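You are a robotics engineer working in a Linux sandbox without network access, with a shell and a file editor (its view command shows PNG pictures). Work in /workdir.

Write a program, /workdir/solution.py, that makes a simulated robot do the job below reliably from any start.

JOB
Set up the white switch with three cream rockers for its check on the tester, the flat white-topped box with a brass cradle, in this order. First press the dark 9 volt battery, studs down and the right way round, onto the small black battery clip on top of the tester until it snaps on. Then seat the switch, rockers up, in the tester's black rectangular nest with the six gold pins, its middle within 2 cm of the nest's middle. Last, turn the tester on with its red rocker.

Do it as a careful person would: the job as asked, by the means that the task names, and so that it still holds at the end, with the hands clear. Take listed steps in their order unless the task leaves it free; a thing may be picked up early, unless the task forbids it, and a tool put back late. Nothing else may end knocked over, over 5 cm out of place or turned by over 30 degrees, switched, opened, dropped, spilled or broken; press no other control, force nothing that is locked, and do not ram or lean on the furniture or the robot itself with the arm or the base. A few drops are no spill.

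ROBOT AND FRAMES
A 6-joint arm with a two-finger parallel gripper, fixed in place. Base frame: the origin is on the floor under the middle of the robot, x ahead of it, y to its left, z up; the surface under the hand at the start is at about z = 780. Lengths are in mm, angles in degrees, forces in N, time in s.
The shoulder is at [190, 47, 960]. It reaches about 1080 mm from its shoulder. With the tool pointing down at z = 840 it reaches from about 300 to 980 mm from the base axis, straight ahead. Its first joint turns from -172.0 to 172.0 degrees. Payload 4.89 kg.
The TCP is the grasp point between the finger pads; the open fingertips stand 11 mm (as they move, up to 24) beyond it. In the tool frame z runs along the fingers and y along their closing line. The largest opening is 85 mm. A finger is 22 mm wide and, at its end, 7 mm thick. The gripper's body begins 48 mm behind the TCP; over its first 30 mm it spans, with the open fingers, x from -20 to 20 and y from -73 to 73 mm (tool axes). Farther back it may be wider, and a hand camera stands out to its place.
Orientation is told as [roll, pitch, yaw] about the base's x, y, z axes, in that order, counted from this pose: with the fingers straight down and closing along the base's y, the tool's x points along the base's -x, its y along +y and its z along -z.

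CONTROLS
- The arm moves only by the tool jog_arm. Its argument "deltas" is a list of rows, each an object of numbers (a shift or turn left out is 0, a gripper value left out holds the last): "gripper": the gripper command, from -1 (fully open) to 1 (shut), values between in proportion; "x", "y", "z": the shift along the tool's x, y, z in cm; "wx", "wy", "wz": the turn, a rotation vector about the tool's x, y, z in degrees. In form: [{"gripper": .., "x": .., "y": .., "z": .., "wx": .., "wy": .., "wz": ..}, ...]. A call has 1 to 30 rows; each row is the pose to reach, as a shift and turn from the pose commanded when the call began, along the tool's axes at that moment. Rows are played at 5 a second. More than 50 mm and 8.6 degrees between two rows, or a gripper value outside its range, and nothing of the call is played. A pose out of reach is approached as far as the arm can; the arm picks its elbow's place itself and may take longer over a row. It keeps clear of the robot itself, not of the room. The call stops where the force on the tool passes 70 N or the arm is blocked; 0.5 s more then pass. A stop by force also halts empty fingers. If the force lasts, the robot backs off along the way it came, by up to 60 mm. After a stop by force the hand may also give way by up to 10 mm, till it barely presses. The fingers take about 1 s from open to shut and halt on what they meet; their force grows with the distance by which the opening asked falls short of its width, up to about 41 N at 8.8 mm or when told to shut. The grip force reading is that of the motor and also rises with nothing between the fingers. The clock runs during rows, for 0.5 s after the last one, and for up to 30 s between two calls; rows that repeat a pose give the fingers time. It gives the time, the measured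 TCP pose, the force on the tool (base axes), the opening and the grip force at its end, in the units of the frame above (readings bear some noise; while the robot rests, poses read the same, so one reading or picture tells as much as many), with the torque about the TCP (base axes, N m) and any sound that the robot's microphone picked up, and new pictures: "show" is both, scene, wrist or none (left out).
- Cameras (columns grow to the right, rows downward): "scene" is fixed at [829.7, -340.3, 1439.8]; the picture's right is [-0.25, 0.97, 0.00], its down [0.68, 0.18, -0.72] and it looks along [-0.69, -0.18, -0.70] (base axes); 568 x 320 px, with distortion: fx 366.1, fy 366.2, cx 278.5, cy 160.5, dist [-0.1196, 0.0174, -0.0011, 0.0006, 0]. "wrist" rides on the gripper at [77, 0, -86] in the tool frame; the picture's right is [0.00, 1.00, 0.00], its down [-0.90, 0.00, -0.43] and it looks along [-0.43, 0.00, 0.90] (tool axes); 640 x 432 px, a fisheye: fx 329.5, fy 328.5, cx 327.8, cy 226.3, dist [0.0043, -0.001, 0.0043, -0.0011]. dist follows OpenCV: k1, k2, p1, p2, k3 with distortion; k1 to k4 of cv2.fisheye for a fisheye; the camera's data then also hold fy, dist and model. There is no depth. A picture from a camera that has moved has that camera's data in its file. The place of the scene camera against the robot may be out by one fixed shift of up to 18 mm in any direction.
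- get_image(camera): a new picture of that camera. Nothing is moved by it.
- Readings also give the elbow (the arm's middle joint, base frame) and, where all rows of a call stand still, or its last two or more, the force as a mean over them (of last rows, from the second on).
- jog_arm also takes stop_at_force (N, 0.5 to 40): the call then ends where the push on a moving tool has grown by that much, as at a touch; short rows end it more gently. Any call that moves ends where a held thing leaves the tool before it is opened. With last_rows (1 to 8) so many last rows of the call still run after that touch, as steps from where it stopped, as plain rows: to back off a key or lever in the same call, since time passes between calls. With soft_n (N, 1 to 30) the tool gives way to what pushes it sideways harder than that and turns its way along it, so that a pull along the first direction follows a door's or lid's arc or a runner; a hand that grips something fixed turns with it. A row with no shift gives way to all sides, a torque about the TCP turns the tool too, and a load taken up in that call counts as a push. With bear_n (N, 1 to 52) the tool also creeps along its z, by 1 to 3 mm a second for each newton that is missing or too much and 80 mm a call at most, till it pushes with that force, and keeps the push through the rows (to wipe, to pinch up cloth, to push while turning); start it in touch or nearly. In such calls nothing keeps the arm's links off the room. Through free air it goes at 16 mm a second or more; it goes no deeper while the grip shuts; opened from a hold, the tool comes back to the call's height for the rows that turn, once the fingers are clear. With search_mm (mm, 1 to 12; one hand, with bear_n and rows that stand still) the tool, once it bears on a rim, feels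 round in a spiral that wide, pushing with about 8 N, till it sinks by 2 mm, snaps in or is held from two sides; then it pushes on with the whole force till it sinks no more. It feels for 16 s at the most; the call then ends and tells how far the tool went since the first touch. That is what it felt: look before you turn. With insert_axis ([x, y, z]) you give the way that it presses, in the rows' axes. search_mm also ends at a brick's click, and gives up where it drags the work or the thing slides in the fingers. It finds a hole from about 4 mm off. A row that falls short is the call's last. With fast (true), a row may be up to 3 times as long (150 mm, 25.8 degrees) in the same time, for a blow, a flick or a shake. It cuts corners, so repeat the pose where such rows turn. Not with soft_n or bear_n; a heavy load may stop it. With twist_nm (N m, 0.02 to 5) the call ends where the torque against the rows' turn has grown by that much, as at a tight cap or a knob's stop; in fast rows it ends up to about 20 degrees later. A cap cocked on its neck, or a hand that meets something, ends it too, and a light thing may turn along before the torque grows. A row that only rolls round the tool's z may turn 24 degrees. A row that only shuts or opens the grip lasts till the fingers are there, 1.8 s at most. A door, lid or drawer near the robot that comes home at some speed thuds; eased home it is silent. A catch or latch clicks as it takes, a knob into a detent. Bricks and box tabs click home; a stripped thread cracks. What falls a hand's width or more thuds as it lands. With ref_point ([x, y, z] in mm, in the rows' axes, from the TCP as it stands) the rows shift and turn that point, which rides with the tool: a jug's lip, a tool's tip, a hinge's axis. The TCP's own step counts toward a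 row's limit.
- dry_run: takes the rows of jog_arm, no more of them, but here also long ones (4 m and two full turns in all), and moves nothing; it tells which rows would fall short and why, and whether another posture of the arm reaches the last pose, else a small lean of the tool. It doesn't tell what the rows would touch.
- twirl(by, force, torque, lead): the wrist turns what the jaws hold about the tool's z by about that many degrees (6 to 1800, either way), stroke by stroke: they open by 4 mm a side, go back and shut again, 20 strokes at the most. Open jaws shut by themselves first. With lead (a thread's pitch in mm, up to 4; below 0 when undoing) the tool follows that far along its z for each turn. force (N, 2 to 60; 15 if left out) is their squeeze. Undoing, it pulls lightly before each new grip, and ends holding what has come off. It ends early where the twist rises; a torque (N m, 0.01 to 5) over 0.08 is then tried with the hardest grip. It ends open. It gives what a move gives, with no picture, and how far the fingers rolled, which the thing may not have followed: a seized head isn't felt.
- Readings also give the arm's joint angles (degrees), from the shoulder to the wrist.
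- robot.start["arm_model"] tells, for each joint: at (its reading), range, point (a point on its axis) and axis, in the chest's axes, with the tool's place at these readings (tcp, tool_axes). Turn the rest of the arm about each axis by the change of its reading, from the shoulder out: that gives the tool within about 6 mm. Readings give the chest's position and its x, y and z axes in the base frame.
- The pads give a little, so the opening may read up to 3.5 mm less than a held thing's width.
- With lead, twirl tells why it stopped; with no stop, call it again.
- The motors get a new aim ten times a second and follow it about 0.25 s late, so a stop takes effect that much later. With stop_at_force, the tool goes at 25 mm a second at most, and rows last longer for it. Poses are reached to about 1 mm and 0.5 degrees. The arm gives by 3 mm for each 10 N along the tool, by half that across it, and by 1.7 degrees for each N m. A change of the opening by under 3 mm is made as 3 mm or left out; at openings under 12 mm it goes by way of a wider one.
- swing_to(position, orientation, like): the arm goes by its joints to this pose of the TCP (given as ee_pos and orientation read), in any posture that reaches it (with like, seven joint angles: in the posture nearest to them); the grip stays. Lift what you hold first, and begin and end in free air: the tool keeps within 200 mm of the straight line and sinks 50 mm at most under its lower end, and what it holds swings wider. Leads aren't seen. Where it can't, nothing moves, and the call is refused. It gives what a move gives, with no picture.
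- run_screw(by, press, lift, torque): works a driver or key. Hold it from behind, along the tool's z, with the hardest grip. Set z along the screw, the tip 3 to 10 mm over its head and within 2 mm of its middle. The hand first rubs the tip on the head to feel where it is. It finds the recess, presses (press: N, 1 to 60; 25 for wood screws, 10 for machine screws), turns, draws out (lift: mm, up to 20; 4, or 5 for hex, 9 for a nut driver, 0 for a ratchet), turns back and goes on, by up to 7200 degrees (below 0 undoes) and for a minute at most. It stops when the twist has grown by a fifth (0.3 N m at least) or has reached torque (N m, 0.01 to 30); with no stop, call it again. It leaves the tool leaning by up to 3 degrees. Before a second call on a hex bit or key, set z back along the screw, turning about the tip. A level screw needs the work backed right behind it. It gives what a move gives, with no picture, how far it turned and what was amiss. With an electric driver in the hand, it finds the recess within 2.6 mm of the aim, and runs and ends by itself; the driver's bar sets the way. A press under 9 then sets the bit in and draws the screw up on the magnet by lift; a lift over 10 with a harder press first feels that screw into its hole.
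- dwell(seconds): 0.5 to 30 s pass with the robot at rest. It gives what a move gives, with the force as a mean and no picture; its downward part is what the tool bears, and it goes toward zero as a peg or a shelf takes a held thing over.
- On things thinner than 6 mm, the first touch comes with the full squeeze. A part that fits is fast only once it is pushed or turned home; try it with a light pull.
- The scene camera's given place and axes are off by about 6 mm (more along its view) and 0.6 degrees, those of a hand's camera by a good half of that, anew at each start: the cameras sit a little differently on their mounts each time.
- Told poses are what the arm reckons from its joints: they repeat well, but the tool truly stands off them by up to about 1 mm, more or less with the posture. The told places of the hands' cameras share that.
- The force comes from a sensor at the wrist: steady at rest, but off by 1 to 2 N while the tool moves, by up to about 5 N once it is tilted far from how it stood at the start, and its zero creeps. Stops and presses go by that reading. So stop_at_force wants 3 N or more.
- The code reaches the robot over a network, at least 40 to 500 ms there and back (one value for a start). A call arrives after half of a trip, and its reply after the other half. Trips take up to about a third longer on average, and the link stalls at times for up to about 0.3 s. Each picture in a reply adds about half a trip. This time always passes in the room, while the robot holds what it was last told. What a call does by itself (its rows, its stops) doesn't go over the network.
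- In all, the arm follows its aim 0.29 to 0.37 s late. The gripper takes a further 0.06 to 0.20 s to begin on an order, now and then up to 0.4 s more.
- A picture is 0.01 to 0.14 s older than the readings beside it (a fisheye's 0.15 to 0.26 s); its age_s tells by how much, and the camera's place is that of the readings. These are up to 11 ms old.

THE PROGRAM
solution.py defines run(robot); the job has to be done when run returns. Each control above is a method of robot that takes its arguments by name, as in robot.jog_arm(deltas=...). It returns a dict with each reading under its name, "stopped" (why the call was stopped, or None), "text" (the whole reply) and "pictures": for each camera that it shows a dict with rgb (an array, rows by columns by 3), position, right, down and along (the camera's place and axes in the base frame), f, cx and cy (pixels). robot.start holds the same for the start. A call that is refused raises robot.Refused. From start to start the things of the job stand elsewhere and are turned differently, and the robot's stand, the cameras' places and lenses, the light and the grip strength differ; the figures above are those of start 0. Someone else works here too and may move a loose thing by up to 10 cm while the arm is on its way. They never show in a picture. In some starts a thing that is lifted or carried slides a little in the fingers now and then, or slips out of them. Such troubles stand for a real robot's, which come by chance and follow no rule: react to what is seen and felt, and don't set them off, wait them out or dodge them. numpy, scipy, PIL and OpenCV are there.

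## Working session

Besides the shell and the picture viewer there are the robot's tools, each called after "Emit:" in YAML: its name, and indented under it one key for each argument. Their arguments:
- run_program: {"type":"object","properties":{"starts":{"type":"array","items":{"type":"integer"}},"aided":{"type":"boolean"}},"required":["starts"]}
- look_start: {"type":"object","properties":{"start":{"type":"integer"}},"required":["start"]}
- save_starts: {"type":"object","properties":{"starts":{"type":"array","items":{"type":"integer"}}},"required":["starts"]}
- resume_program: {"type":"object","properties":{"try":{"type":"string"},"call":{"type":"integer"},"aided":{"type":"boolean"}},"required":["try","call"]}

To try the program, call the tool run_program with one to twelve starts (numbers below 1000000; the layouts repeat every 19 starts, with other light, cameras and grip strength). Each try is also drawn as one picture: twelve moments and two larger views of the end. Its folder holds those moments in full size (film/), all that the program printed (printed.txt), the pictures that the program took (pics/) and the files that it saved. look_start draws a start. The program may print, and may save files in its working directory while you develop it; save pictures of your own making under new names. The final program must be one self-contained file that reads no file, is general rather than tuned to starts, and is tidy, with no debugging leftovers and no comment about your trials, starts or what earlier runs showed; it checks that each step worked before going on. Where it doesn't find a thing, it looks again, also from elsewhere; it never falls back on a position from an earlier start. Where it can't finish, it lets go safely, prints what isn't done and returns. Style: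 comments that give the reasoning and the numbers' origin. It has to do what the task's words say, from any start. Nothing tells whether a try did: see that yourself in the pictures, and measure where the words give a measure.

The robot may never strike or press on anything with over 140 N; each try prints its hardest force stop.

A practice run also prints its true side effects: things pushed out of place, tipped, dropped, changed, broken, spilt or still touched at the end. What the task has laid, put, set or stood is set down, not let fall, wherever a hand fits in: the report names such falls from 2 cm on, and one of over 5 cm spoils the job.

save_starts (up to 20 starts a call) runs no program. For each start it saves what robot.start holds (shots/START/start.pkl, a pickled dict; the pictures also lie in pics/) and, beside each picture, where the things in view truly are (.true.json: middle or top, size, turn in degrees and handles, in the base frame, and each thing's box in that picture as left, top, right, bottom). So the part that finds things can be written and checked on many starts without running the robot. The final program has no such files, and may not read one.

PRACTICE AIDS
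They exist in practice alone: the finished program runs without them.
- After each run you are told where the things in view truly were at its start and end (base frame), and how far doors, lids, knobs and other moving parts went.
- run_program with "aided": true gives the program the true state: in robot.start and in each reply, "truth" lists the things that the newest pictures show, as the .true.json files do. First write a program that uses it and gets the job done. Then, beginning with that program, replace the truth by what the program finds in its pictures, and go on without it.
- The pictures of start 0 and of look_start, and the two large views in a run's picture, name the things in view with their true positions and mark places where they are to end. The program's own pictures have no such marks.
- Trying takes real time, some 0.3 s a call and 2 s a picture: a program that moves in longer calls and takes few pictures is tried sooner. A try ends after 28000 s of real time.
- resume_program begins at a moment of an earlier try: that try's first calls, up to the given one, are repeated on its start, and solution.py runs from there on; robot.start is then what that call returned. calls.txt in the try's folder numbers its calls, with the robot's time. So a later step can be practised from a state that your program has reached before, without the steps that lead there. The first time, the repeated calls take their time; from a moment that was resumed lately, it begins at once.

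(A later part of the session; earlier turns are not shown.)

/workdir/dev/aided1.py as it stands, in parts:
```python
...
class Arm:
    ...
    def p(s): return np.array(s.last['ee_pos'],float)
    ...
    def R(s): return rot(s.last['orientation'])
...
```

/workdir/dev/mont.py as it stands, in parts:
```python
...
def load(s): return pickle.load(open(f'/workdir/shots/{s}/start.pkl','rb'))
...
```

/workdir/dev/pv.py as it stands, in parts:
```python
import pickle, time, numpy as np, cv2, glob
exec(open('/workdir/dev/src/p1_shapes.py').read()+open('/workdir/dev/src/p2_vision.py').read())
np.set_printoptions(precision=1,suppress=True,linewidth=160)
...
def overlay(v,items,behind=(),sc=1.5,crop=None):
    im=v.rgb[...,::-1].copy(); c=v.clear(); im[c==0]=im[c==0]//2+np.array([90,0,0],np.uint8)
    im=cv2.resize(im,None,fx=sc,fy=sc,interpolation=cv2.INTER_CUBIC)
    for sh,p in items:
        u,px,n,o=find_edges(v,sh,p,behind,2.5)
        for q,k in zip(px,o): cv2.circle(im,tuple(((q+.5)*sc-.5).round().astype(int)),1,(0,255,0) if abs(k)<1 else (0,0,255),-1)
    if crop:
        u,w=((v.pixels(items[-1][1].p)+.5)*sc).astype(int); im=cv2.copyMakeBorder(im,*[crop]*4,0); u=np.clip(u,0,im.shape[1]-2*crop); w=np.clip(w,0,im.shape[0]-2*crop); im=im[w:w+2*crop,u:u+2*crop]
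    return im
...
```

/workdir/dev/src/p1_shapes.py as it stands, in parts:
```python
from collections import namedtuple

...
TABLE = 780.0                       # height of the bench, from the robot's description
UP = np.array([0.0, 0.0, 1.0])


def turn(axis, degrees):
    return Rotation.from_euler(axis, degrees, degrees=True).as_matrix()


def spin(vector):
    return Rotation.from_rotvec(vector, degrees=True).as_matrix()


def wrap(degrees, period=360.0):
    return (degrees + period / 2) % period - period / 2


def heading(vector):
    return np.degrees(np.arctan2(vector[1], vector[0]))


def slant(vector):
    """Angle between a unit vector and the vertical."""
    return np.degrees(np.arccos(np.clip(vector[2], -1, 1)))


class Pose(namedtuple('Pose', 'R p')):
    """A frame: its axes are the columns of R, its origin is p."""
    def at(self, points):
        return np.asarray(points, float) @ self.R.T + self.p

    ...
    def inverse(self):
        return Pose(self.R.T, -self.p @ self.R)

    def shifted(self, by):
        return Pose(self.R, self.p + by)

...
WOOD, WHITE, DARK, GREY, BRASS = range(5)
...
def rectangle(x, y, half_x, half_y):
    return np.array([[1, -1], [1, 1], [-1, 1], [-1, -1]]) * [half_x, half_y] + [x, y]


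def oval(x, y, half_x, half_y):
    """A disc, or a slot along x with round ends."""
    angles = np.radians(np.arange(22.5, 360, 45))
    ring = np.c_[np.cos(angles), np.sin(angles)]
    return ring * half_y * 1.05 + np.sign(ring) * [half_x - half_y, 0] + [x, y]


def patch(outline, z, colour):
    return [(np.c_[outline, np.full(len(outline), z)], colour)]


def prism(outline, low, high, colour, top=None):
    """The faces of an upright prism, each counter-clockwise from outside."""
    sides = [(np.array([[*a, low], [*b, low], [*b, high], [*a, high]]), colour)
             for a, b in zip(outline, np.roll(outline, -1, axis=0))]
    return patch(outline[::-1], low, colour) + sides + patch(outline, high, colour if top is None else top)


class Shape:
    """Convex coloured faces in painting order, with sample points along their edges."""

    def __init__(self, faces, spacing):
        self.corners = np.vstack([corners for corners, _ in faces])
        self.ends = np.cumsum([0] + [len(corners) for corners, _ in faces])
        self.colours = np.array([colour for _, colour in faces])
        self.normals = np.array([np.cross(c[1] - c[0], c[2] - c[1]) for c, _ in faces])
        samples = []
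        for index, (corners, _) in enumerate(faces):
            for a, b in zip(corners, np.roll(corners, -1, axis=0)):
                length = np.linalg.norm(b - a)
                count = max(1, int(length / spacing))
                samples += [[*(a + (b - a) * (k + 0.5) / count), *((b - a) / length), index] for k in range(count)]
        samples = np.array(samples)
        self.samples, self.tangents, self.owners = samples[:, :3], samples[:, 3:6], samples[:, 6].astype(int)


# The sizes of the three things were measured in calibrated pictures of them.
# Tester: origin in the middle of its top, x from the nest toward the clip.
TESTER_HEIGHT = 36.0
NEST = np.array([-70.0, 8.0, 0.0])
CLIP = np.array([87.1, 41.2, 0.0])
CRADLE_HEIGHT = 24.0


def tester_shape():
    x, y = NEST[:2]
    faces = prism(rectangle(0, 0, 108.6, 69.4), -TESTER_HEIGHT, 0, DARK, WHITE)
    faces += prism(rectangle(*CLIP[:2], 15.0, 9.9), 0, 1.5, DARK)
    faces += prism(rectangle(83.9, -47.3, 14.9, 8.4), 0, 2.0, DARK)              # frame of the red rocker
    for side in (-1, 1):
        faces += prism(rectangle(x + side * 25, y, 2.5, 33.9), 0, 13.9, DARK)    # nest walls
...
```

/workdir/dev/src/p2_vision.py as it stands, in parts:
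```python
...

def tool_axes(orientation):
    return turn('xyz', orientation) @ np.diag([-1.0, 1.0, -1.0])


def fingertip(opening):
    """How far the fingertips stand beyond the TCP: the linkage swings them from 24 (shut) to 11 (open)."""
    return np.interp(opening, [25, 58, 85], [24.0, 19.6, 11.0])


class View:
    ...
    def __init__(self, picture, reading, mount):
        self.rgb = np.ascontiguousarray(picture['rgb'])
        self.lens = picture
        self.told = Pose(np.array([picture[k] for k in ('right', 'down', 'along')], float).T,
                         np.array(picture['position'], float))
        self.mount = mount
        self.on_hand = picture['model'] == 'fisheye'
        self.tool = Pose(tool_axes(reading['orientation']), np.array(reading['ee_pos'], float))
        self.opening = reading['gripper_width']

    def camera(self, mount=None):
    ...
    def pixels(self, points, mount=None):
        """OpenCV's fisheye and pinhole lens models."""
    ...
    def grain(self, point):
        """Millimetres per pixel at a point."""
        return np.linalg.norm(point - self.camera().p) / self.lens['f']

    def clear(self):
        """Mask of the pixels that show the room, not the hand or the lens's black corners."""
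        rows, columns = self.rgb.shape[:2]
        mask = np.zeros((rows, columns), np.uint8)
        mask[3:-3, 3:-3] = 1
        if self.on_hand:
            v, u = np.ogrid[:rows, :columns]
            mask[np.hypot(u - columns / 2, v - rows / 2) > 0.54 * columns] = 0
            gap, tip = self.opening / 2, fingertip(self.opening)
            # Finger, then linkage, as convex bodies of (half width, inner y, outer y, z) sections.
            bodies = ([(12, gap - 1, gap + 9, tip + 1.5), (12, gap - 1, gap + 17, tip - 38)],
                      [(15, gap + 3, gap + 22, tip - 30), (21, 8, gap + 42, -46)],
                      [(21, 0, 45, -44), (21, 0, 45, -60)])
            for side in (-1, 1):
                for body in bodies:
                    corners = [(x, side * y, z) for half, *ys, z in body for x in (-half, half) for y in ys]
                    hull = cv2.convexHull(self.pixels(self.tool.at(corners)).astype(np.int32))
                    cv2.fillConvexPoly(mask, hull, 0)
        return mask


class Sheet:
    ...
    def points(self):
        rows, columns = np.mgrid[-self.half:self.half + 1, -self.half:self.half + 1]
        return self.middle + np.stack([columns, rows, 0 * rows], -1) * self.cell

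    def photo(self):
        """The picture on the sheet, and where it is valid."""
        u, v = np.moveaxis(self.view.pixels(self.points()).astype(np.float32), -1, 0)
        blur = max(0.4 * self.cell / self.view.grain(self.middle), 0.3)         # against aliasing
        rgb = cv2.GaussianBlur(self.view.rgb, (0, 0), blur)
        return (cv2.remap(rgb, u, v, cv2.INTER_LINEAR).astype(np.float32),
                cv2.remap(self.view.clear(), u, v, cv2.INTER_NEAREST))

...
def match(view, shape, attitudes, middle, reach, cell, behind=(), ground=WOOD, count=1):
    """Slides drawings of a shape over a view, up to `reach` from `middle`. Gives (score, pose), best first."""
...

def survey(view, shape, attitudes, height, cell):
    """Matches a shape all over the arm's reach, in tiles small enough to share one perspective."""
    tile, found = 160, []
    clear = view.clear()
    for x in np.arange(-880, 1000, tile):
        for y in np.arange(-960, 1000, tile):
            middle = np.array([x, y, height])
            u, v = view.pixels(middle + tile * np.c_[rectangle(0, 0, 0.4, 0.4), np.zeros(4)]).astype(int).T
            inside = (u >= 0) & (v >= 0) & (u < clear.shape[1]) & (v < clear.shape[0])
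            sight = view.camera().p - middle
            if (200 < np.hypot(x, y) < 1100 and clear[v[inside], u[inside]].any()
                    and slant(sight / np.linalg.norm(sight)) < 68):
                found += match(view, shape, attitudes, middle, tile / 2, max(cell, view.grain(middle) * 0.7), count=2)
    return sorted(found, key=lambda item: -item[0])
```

```bash
cd /workdir/dev; python - <<'EOF'
s=open('src/p1_shapes.py').read()
i=s.index("class Shape:")
s=s[:i]+'''class Shape:
    """Boxes and further convex faces in painting order, with sample points along their edges.

    A box is (x, y, half x, half y, bottom, top, colour); the boxes are also what the hand must miss.
    """

    def __init__(self, boxes, more_faces, spacing):
        self.middles = np.array([[x, y, (low + high) / 2] for x, y, _, _, low, high, _ in boxes])
        self.halves = np.array([[dx, dy, (high - low) / 2] for _, _, dx, dy, low, high, _ in boxes])
        faces = []
        for number, (*plan, low, high, colour) in enumerate(boxes):
            if colour is not None:
                faces += prism(rectangle(*plan), low, high, colour)
            faces += more_faces.get(number, [])
        self.corners = np.vstack([corners for corners, _ in faces])
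        self.ends = np.cumsum([0] + [len(corners) for corners, _ in faces])
        self.colours = np.array([colour for _, colour in faces])
        self.normals = np.array([np.cross(c[1] - c[0], c[2] - c[1]) for c, _ in faces])
        samples = []
        for index, (corners, _) in enumerate(faces):
            for a, b in zip(corners, np.roll(corners, -1, axis=0)):
                length = np.linalg.norm(b - a)
                count = max(1, int(length / spacing))
                samples += [[*(a + (b - a) * (k + 0.5) / count), *((b - a) / length), index] for k in range(count)]
        samples = np.array(samples)
        self.samples, self.tangents, self.owners = samples[:, :3], samples[:, 3:6], samples[:, 6].astype(int)

    def distance(self, points):
        """From each point (in the shape's frame) to the nearest box; below 0 inside one."""
        beyond = np.abs(points[:, None] - self.middles) - self.halves
        return (np.linalg.norm(np.maximum(beyond, 0), axis=2) + np.minimum(beyond.max(2), 0)).min(1)
'''
s=s.replace("def prism(outline, low, high, colour, top=None):","def prism(outline, low, high, colour):").replace("patch(outline, high, colour if top is None else top)","patch(outline, high, colour)")
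# simpler: faces are given in full, boxes separately
i=s.index("class Shape:")
s=s[:i]+'''def blocks(boxes, colour):
    """The faces of boxes given as (x, y, half x, half y, bottom, top)."""
    return [face for *plan, low, high in boxes for face in prism(rectangle(*plan), low, high, colour)]


class Shape:
    """Convex faces in painting order, sample points along their edges, and the boxes that the hand must miss."""

    def __init__(self, faces, spacing, boxes):
        self.corners = np.vstack([corners for corners, _ in faces])
        self.ends = np.cumsum([0] + [len(corners) for corners, _ in faces])
        self.colours = np.array([colour for _, colour in faces])
        self.normals = np.array([np.cross(c[1] - c[0], c[2] - c[1]) for c, _ in faces])
        samples = []
        for index, (corners, _) in enumerate(faces):
            for a, b in zip(corners, np.roll(corners, -1, axis=0)):
                length = np.linalg.norm(b - a)
                count = max(1, int(length / spacing))
                samples += [[*(a + (b - a) * (k + 0.5) / count), *((b - a) / length), index] for k in range(count)]
        samples = np.array(samples)
        self.samples, self.tangents, self.owners = samples[:, :3], samples[:, 3:6], samples[:, 6].astype(int)
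        self.middles = np.array([[x, y, (low + high) / 2] for x, y, _, _, low, high in boxes])
        self.halves = np.array([[dx, dy, (high - low) / 2] for _, _, dx, dy, low, high in boxes])

    def distance(self, points):
        """From each point (in the shape's frame) to the nearest box; below 0 inside one."""
        beyond = np.abs(points[:, None] - self.middles) - self.halves
        return (np.linalg.norm(np.maximum(beyond, 0), axis=2) + np.minimum(beyond.max(2), 0)).min(1)


# The sizes of the three things were measured in calibrated pictures of them, and heights also by touch.
# Tester: origin in the middle of its top, x from the nest toward the clip.
TESTER_HEIGHT = 36.0
NEST = np.array([-70.0, 8.0, 0.0])
CLIP = np.array([87.1, 41.2, 0.0])
ROCKER_ON_END = np.array([93.5, -49.0, 5.0])
BARE_TOP = np.array([48.0, 44.0, 0.0])


def tester_shape():
    x, y = NEST[:2]
    parts = [(*CLIP[:2], 15.0, 9.9, 0, 1.5), (83.9, -47.3, 14.9, 8.4, 0, 2.0)]   # clip, frame of the red rocker
    for side in (-1, 1):
        parts.append((x + side * 25, y, 2.5, 33.9, 0, 13.9))                     # nest walls, slotted at the ends
        parts += [(x + along, y + side * 31.4, half, 2.5, 0, 13.9) for along, half in ((-16.3, 6.1), (0, 3.9), (16.3, 6.1))]
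        parts += [(x + side * 32.3, y, 1.4, 11.2, 0, 20.6), (x, y + side * 53.4, 11.2, 1.4, 0, 20.6)]   # guide tabs
    parts.append((44.9, -7.8, 53.9, 24.4, 0, 24.0))                              # cradle
    faces = blocks([(0, 0, 109, 69.5, -TESTER_HEIGHT, 0)], DARK) + patch(rectangle(0, 0, 108.6, 69.4), 0, WHITE)
    faces += blocks(parts, DARK) + patch(rectangle(44.9, -7.8, 53.5, 21), 24.0, BRASS)
    return Shape(faces, 3.0, parts + [(0, 0, 110, 70, -TESTER_HEIGHT, 0), (83.9, -47.3, 12, 6, 0, 7)])


# Switch: origin in the middle of the plate's face, y along its length.
SWITCH_HEIGHT = 23.5


def switch_shape():
    half = np.array([[29, -38], [29, 38], [16, 50], [-16, 50]])
    body = (0, 0, 22, 28, -SWITCH_HEIGHT, -2)
    faces = blocks([body], WHITE) + prism(np.vstack([half, -half]), -2, 0, WHITE)
    for side in (-1, 1):
        hole = oval(0, side * 41.7, 5.0, 2.7)
        faces += patch(hole, 0, DARK) + patch(hole[::-1], -2, DARK)
        for y in (-19.6, 0, 19.6):
            faces += patch(oval(side * 22.4, y + side * 0.5, 2.6, 2.6), 0.3, GREY)   # screws
    for y in (-19.6, 0, 19.6):                                                   # the gap round each rocker
        faces += patch(rectangle(0, y, 17.7, 6.4), 0.3, GREY) + patch(rectangle(0, y, 16.9, 5.6), 0.3, WHITE)
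    return Shape(faces, 1.5, [body, (0, 0, 29, 40, -2, 0), (0, 0, 20, 50, -2, 0), (0, 0, 18, 26, 0, 6)])


# Battery: origin in the middle of its case, studs toward -z, x along the wide faces.
BATTERY_TOP = 21.8
BATTERY_FOOT = 24.7                 # from the origin to the ends of the studs


def battery_shape():
    x, y, z = 12.6, 8.2, BATTERY_TOP                                             # its edges are rounded
    faces = blocks([(0, 0, x, y, -z, z)], DARK)
    for side in (-1, 1):                                                         # the labels' grey band, by the studs
        faces.append((np.array([[x, y, -z], [-x, y, -z], [-x, y, -10.6], [x, y, -10.6]]) * [side, side, 1], GREY))
    return Shape(faces, 1.2, [(0, 0, 13, 8.5, -BATTERY_FOOT, z)])


TESTER, SWITCH, BATTERY = tester_shape(), switch_shape(), battery_shape()
'''
s=s.replace("UP = np.array([0.0, 0.0, 1.0])","UP = np.array([0.0, 0.0, 1.0])\nTOOL_DOWN = np.diag([-1.0, 1.0, -1.0])      # the tool's axes at orientation [0, 0, 0]")
open('src/p1_shapes.py','w').write(s)

s=open('src/p2_vision.py').read()
s=s.replace('''def tool_axes(orientation):
    return turn('xyz', orientation) @ np.diag([-1.0, 1.0, -1.0])
''','''def tool_pose(reading):
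    return Pose(turn('xyz', reading['orientation']) @ TOOL_DOWN, np.array(reading['ee_pos'], float))
''')
s=s.replace('''        self.tool = Pose(tool_axes(reading['orientation']), np.array(reading['ee_pos'], float))
        self.opening = reading['gripper_width']
''','''        self.tool, self.opening = tool_pose(reading), reading['gripper_width']
        self.clear = self.unhidden()
''')
s=s.replace("    def clear(self):","    def unhidden(self):").replace("view.clear()","view.clear")
i=s.index("def survey(")
s=s[:i]+'''def survey(view, shape, attitudes, middle, radius, cell, behind=(), ground=WOOD):
    """Matches a shape within `radius` of `middle`, in tiles small enough to share one perspective."""
    eye = view.camera().p
    tile, found = min(0.35 * (eye[2] - middle[2]), 200), []
    steps = np.arange(-round(radius / tile), round(radius / tile) + 1) * tile
    for x, y in itertools.product(steps, steps):
        place = middle + [x, y, 0]
        u, v = view.pixels(place + tile * np.c_[rectangle(0, 0, 0.3, 0.3), np.zeros(4)]).astype(int).T
        inside = (u >= 0) & (v >= 0) & (u < view.clear.shape[1]) & (v < view.clear.shape[0])
        if (np.hypot(x, y) < radius + 0.6 * tile and view.clear[v[inside], u[inside]].any()
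                and slant(unit(eye - place)) < 68):
            found += match(view, shape, attitudes, place, tile / 2, max(cell, 0.8 * view.grain(place)),
                           behind, ground, count=2)
    return found
'''
open('src/p2_vision.py','w').write(s)
s=open('src/p1_shapes.py').read()
s=s.replace("from collections import namedtuple","import itertools\nfrom collections import namedtuple")
s=s.replace("def heading(vector):","def unit(vector):\n    return vector / (np.linalg.norm(vector) + 1e-12)\n\n\ndef heading(vector):")
open('src/p1_shapes.py','w').write(s)
s=open('pv.py').read().replace("v.clear()","v.clear"); open('pv.py','w').write(s)
EOF
cat > src/p3_arm.py <<'EOF'


# ---------------------------------------------------------------- arm

OPEN = 85.0
TRAVEL_HEIGHT = TABLE + 125         # shut fingertips pass 15 mm over a battery that stands on the clip


def hand_points(opening):
    """Points on the fingers, and on the rest of the hand, in the tool's frame."""
    gap, tip = opening / 2, fingertip(opening)
    sections = ((0, 7), (5, 8.6), (11, 10.5), (22, 14), (38, 17))               # behind the tip, thickness there
    fingers = [(x, side * (gap + share * thickness), tip - back) for back, thickness in sections
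               for x in (-11, -5.5, 0, 5.5, 11) for side in (-1, 1) for share in (0, 0.5, 1)]
    knuckles = [(x, side * y, z) for x in (-20, 20) for side in (-1, 1)
                for y, z in ((gap + 22, tip - 38), (0, -48), (gap + 30, -48), (max(gap + 30, 63), -65))]
    barrel = [(radius * np.cos(a), radius * np.sin(a), z) for radius, z in ((42, -78), (45, -140), (60, -230))
              for a in np.arange(8) * np.pi / 4]
    camera = [(x, y, z) for x, z in ((55, -92), (98, -74), (118, -115)) for y in (-24, 24)]
    return np.array(fingers), np.array(knuckles + barrel + camera)


class Arm:
    """Moves to poses in the base frame, always reckoning from the measured pose."""

    # From the arm's model: the wrist stands 243 mm behind the TCP and 133 mm beside the arm's
    # plane, and 100 mm beyond the end of two links that stretch to 817 mm.
    WRIST, SIDEWAYS, BEYOND, STRETCH = 243.0, 133.3, 100.0, 817.0
    ROLL_LIMIT = 168.0              # the last joint ends at 175 degrees

    def __init__(self, robot):
        self.robot, self.reading, self.sounds = robot, robot.start, []
        chest = Pose(np.array(robot.start['chest axes'], float).T, np.array(robot.start['chest position'], float))
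        self.shoulder = np.r_[chest.at(robot.start['arm_model']['point'][0])[:2], chest.p[2]]

    @property
    def pose(self):
        return tool_pose(self.reading)

    @property
    def opening(self):
        return self.reading['gripper_width']

    def bearing(self, wrist):
        """The first joint's angle for a place of the wrist."""
        away = (wrist - self.shoulder)[:2]
        return heading(away) - np.degrees(np.arcsin(min(self.SIDEWAYS / np.linalg.norm(away), 1)))

    def compose(self, point, roll, lean=np.zeros(3)):
        """The tool's pose from its last joint's angle and its lean (a level rotation vector)."""
        yaw = self.bearing(point + spin(lean) @ UP * self.WRIST) - roll
        return Pose(spin(lean) @ turn('z', yaw) @ TOOL_DOWN, point)

    def split(self, pose):
        """The roll and lean of `compose`."""
        back = -pose.R[:, 2]
        lean = unit(np.cross(UP, back)) * slant(back)
        yaw = heading(spin(-lean) @ -pose.R[:, 0])
        return wrap(self.bearing(pose.p + back * self.WRIST) - yaw), lean

    def reaches(self, pose):
        wrist = pose.at([0, 0, -self.WRIST]) - self.shoulder
        out = np.sqrt(max(wrist[0] ** 2 + wrist[1] ** 2 - self.SIDEWAYS ** 2, 0)) - self.BEYOND
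        return out > 100 and np.hypot(out, wrist[2]) < self.STRETCH - 8

    def route(self, start, end, step=45.0, angle=8.0):
        """Poses along a straight line, with the last joint turning the way that avoids its end."""
        (roll, lean), (end_roll, end_lean) = self.split(start), self.split(end)
        least = max(np.linalg.norm(end.p - start.p) / step, np.linalg.norm(end_lean - lean) / angle, 1)
        for count in itertools.count(int(np.ceil(least))):
            poses = [self.compose(start.p + share * (end.p - start.p), roll + share * (end_roll - roll),
                                  lean + share * (end_lean - lean)) for share in np.linspace(0, 1, count + 1)]
            if min(np.trace(a.R.T @ b.R) for a, b in zip(poses, poses[1:])) > 1 + 2 * np.cos(np.radians(angle)):
                return poses[1:]

    def rows(self, poses, opening=None):
        grip = {} if opening is None else {'gripper': float(1 - 2 * opening / OPEN)}
        changes = [self.pose.inverse() @ pose for pose in poses]
        return [dict(zip(('x', 'y', 'z', 'wx', 'wy', 'wz'),
                         [*(c.p / 10).tolist(), *Rotation.from_matrix(c.R).as_rotvec(degrees=True).tolist()]), **grip)
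                for c in changes]

    def jog(self, rows, **options):
        """Plays rows; tells whether they ran to their end."""
        self.reading = self.robot.jog_arm(deltas=rows, **options)
        self.sounds.append(str(self.reading.get('heard') or ''))
        return not self.reading['stopped']

    def heard(self, sound):
        return any(sound in heard for heard in self.sounds)

    def go(self, pose, opening=None, step=45.0, rest=0, **options):
        # 20 rows a call keep a call's turn under half a circle; `rest` more rows let the arm settle.
        poses = self.route(self.pose, pose, step) + [pose] * rest
        return all(self.jog(self.rows(poses[k:k + 20], opening), **options) for k in range(0, len(poses), 20))

    def settle(self, pose):
        """Takes out what is left of a pose's error."""
        return np.linalg.norm(self.pose.p - pose.p) < 0.5 or self.go(pose, rest=1)

    def travel(self, pose, opening=None):
        """Goes up, across and down with an empty hand, and comes to rest for a picture."""
        start = self.pose
        height = max(min(start.p[2], pose.p[2]), TRAVEL_HEIGHT + 2 * max(slant(-p.R[:, 2]) for p in (start, pose)) / 3)
        if start.p[2] < height - 5:
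            self.go(start.shifted(UP * (height - start.p[2])))
        if pose.p[2] < height - 5:
            self.go(pose.shifted(UP * (height - pose.p[2])), opening)
        self.go(pose, opening, rest=2)      # a picture is up to 0.26 s old, and the arm 0.37 s late

    def grip(self, opening):
        return self.jog(self.rows([self.pose], opening))

    def can_follow(self, poses):
        path = [p for a, b in zip([self.pose] + poses, poses) for p in self.route(a, b, 400, 60)]
        try:
            return 'fall short' not in self.robot.dry_run(deltas=self.rows(path))['text']
        except self.robot.Refused:
            return False

    def feel_down(self, pose, beyond):
        """Lowers the tool through a pose till it touches; tells whether it did.

        A stop takes 0.35 s, so the last millimetres go at 5 mm/s: 6 N of overshoot on the arm's give.
        """
        return not (self.go(pose.shifted(4 * UP), step=5, stop_at_force=4)
                    and self.go(pose.shifted(-beyond * UP), step=1, stop_at_force=4))

    def bear(self, force):
        """Pushes along the tool with this force, and gives the height that it comes to."""
        self.jog([{}] * 6, bear_n=force)
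        return self.pose.p[2]
EOF
python - <<'EOF'
import pickle
for s in (0,1,7,13):
    d=pickle.load(open(f'/workdir/shots/{s}/start.pkl','rb')); print(list(d) if s==0 else '', d['chest position'], d['arm_model']['point'][:3], d['arm_model']['range'][-1], d['ee_pos'])
EOF
grep -h "dry\|reach" ../runs/009_start8/out.txt | cut -c1-400
```

```text
['stopped', 'text', 'clock', 'ee_pos', 'orientation', 'wrist_force', 'torque', 'gripper_width', 'finger_force', 'joint angles', 'elbow', 'chest position', 'chest axes', 'pictures', 'arm_model'] [-0.0, -0.1, 960.0] [[60.0, 0.0, 0.0], [189.9, 46.5, 0.0], [189.9, 46.5, 0.0]] [-175.0, 175.0] [334.6, -369.9, 1029.3]
 [-0.0, -0.0, 959.9] [[60.0, 0.0, 0.0], [153.3, 101.7, 0.0], [153.3, 101.7, 0.0]] [-175.0, 175.0] [519.3, -240.1, 1029.0]
 [-0.1, -0.1, 959.9] [[60.0, 0.0, 0.0], [192.6, -38.4, 0.0], [192.6, -38.4, 0.0]] [-175.0, 175.0] [61.2, -478.2, 1076.2]
 [-0.1, 0.2, 960.0] [[60.0, 0.0, 0.0], [196.1, -22.7, 0.0], [196.1, -22.7, 0.0]] [-175.0, 175.0] [104.2, -550.8, 1119.7]
t0 {'stopped': None, 'text': 'would fall short: row 2 (row 2: joint 3 at its end (1 is at the shoulder); short by 866.0 mm and 0.0 degrees; no clear posture reaches the last pose from here)', 'would fall short': 'row 2 (row 2: joint 3 at its end (1 is at the shoulder); short by 866.0 mm and 0.0 degrees; no clear posture reaches the last pose from here)', 'truth': [{'name': 'continuity tester', 'ce
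t0 {'stopped': None, 'text': 'every row is in reach', 'every row is in reach': '', 'truth': [{'name': 'continuity tester', 'centre': [436.0, -534.0, 810.0], 'size': [220.0, 140.0, 60.0], 'yaw': 172.0, 'tilt': 0, 'foot_top_z': [780.0, 840.0]}, {'name': 'white triple switch', 'centre': [45.0, -740.0, 792.0], 'size': [58.0, 100.0, 25.0], 'yaw': 177.0, 'tilt': 0, 'foot_top_z': [780.0, 805.0]}, {'name'
t0 {'stopped': None, 'text': 'would fall short: row 1 (row 1: joint 6 at its end (1 is at the shoulder); short by 1.0 mm and 84.0 degrees; another posture of the arm reaches the last pose)', 'would fall short': 'row 1 (row 1: joint 6 at its end (1 is at the shoulder); short by 1.0 mm and 84.0 degrees; another posture of the arm reaches the last pose)', 'truth': [{'name': 'continuity tester', 'cent
```

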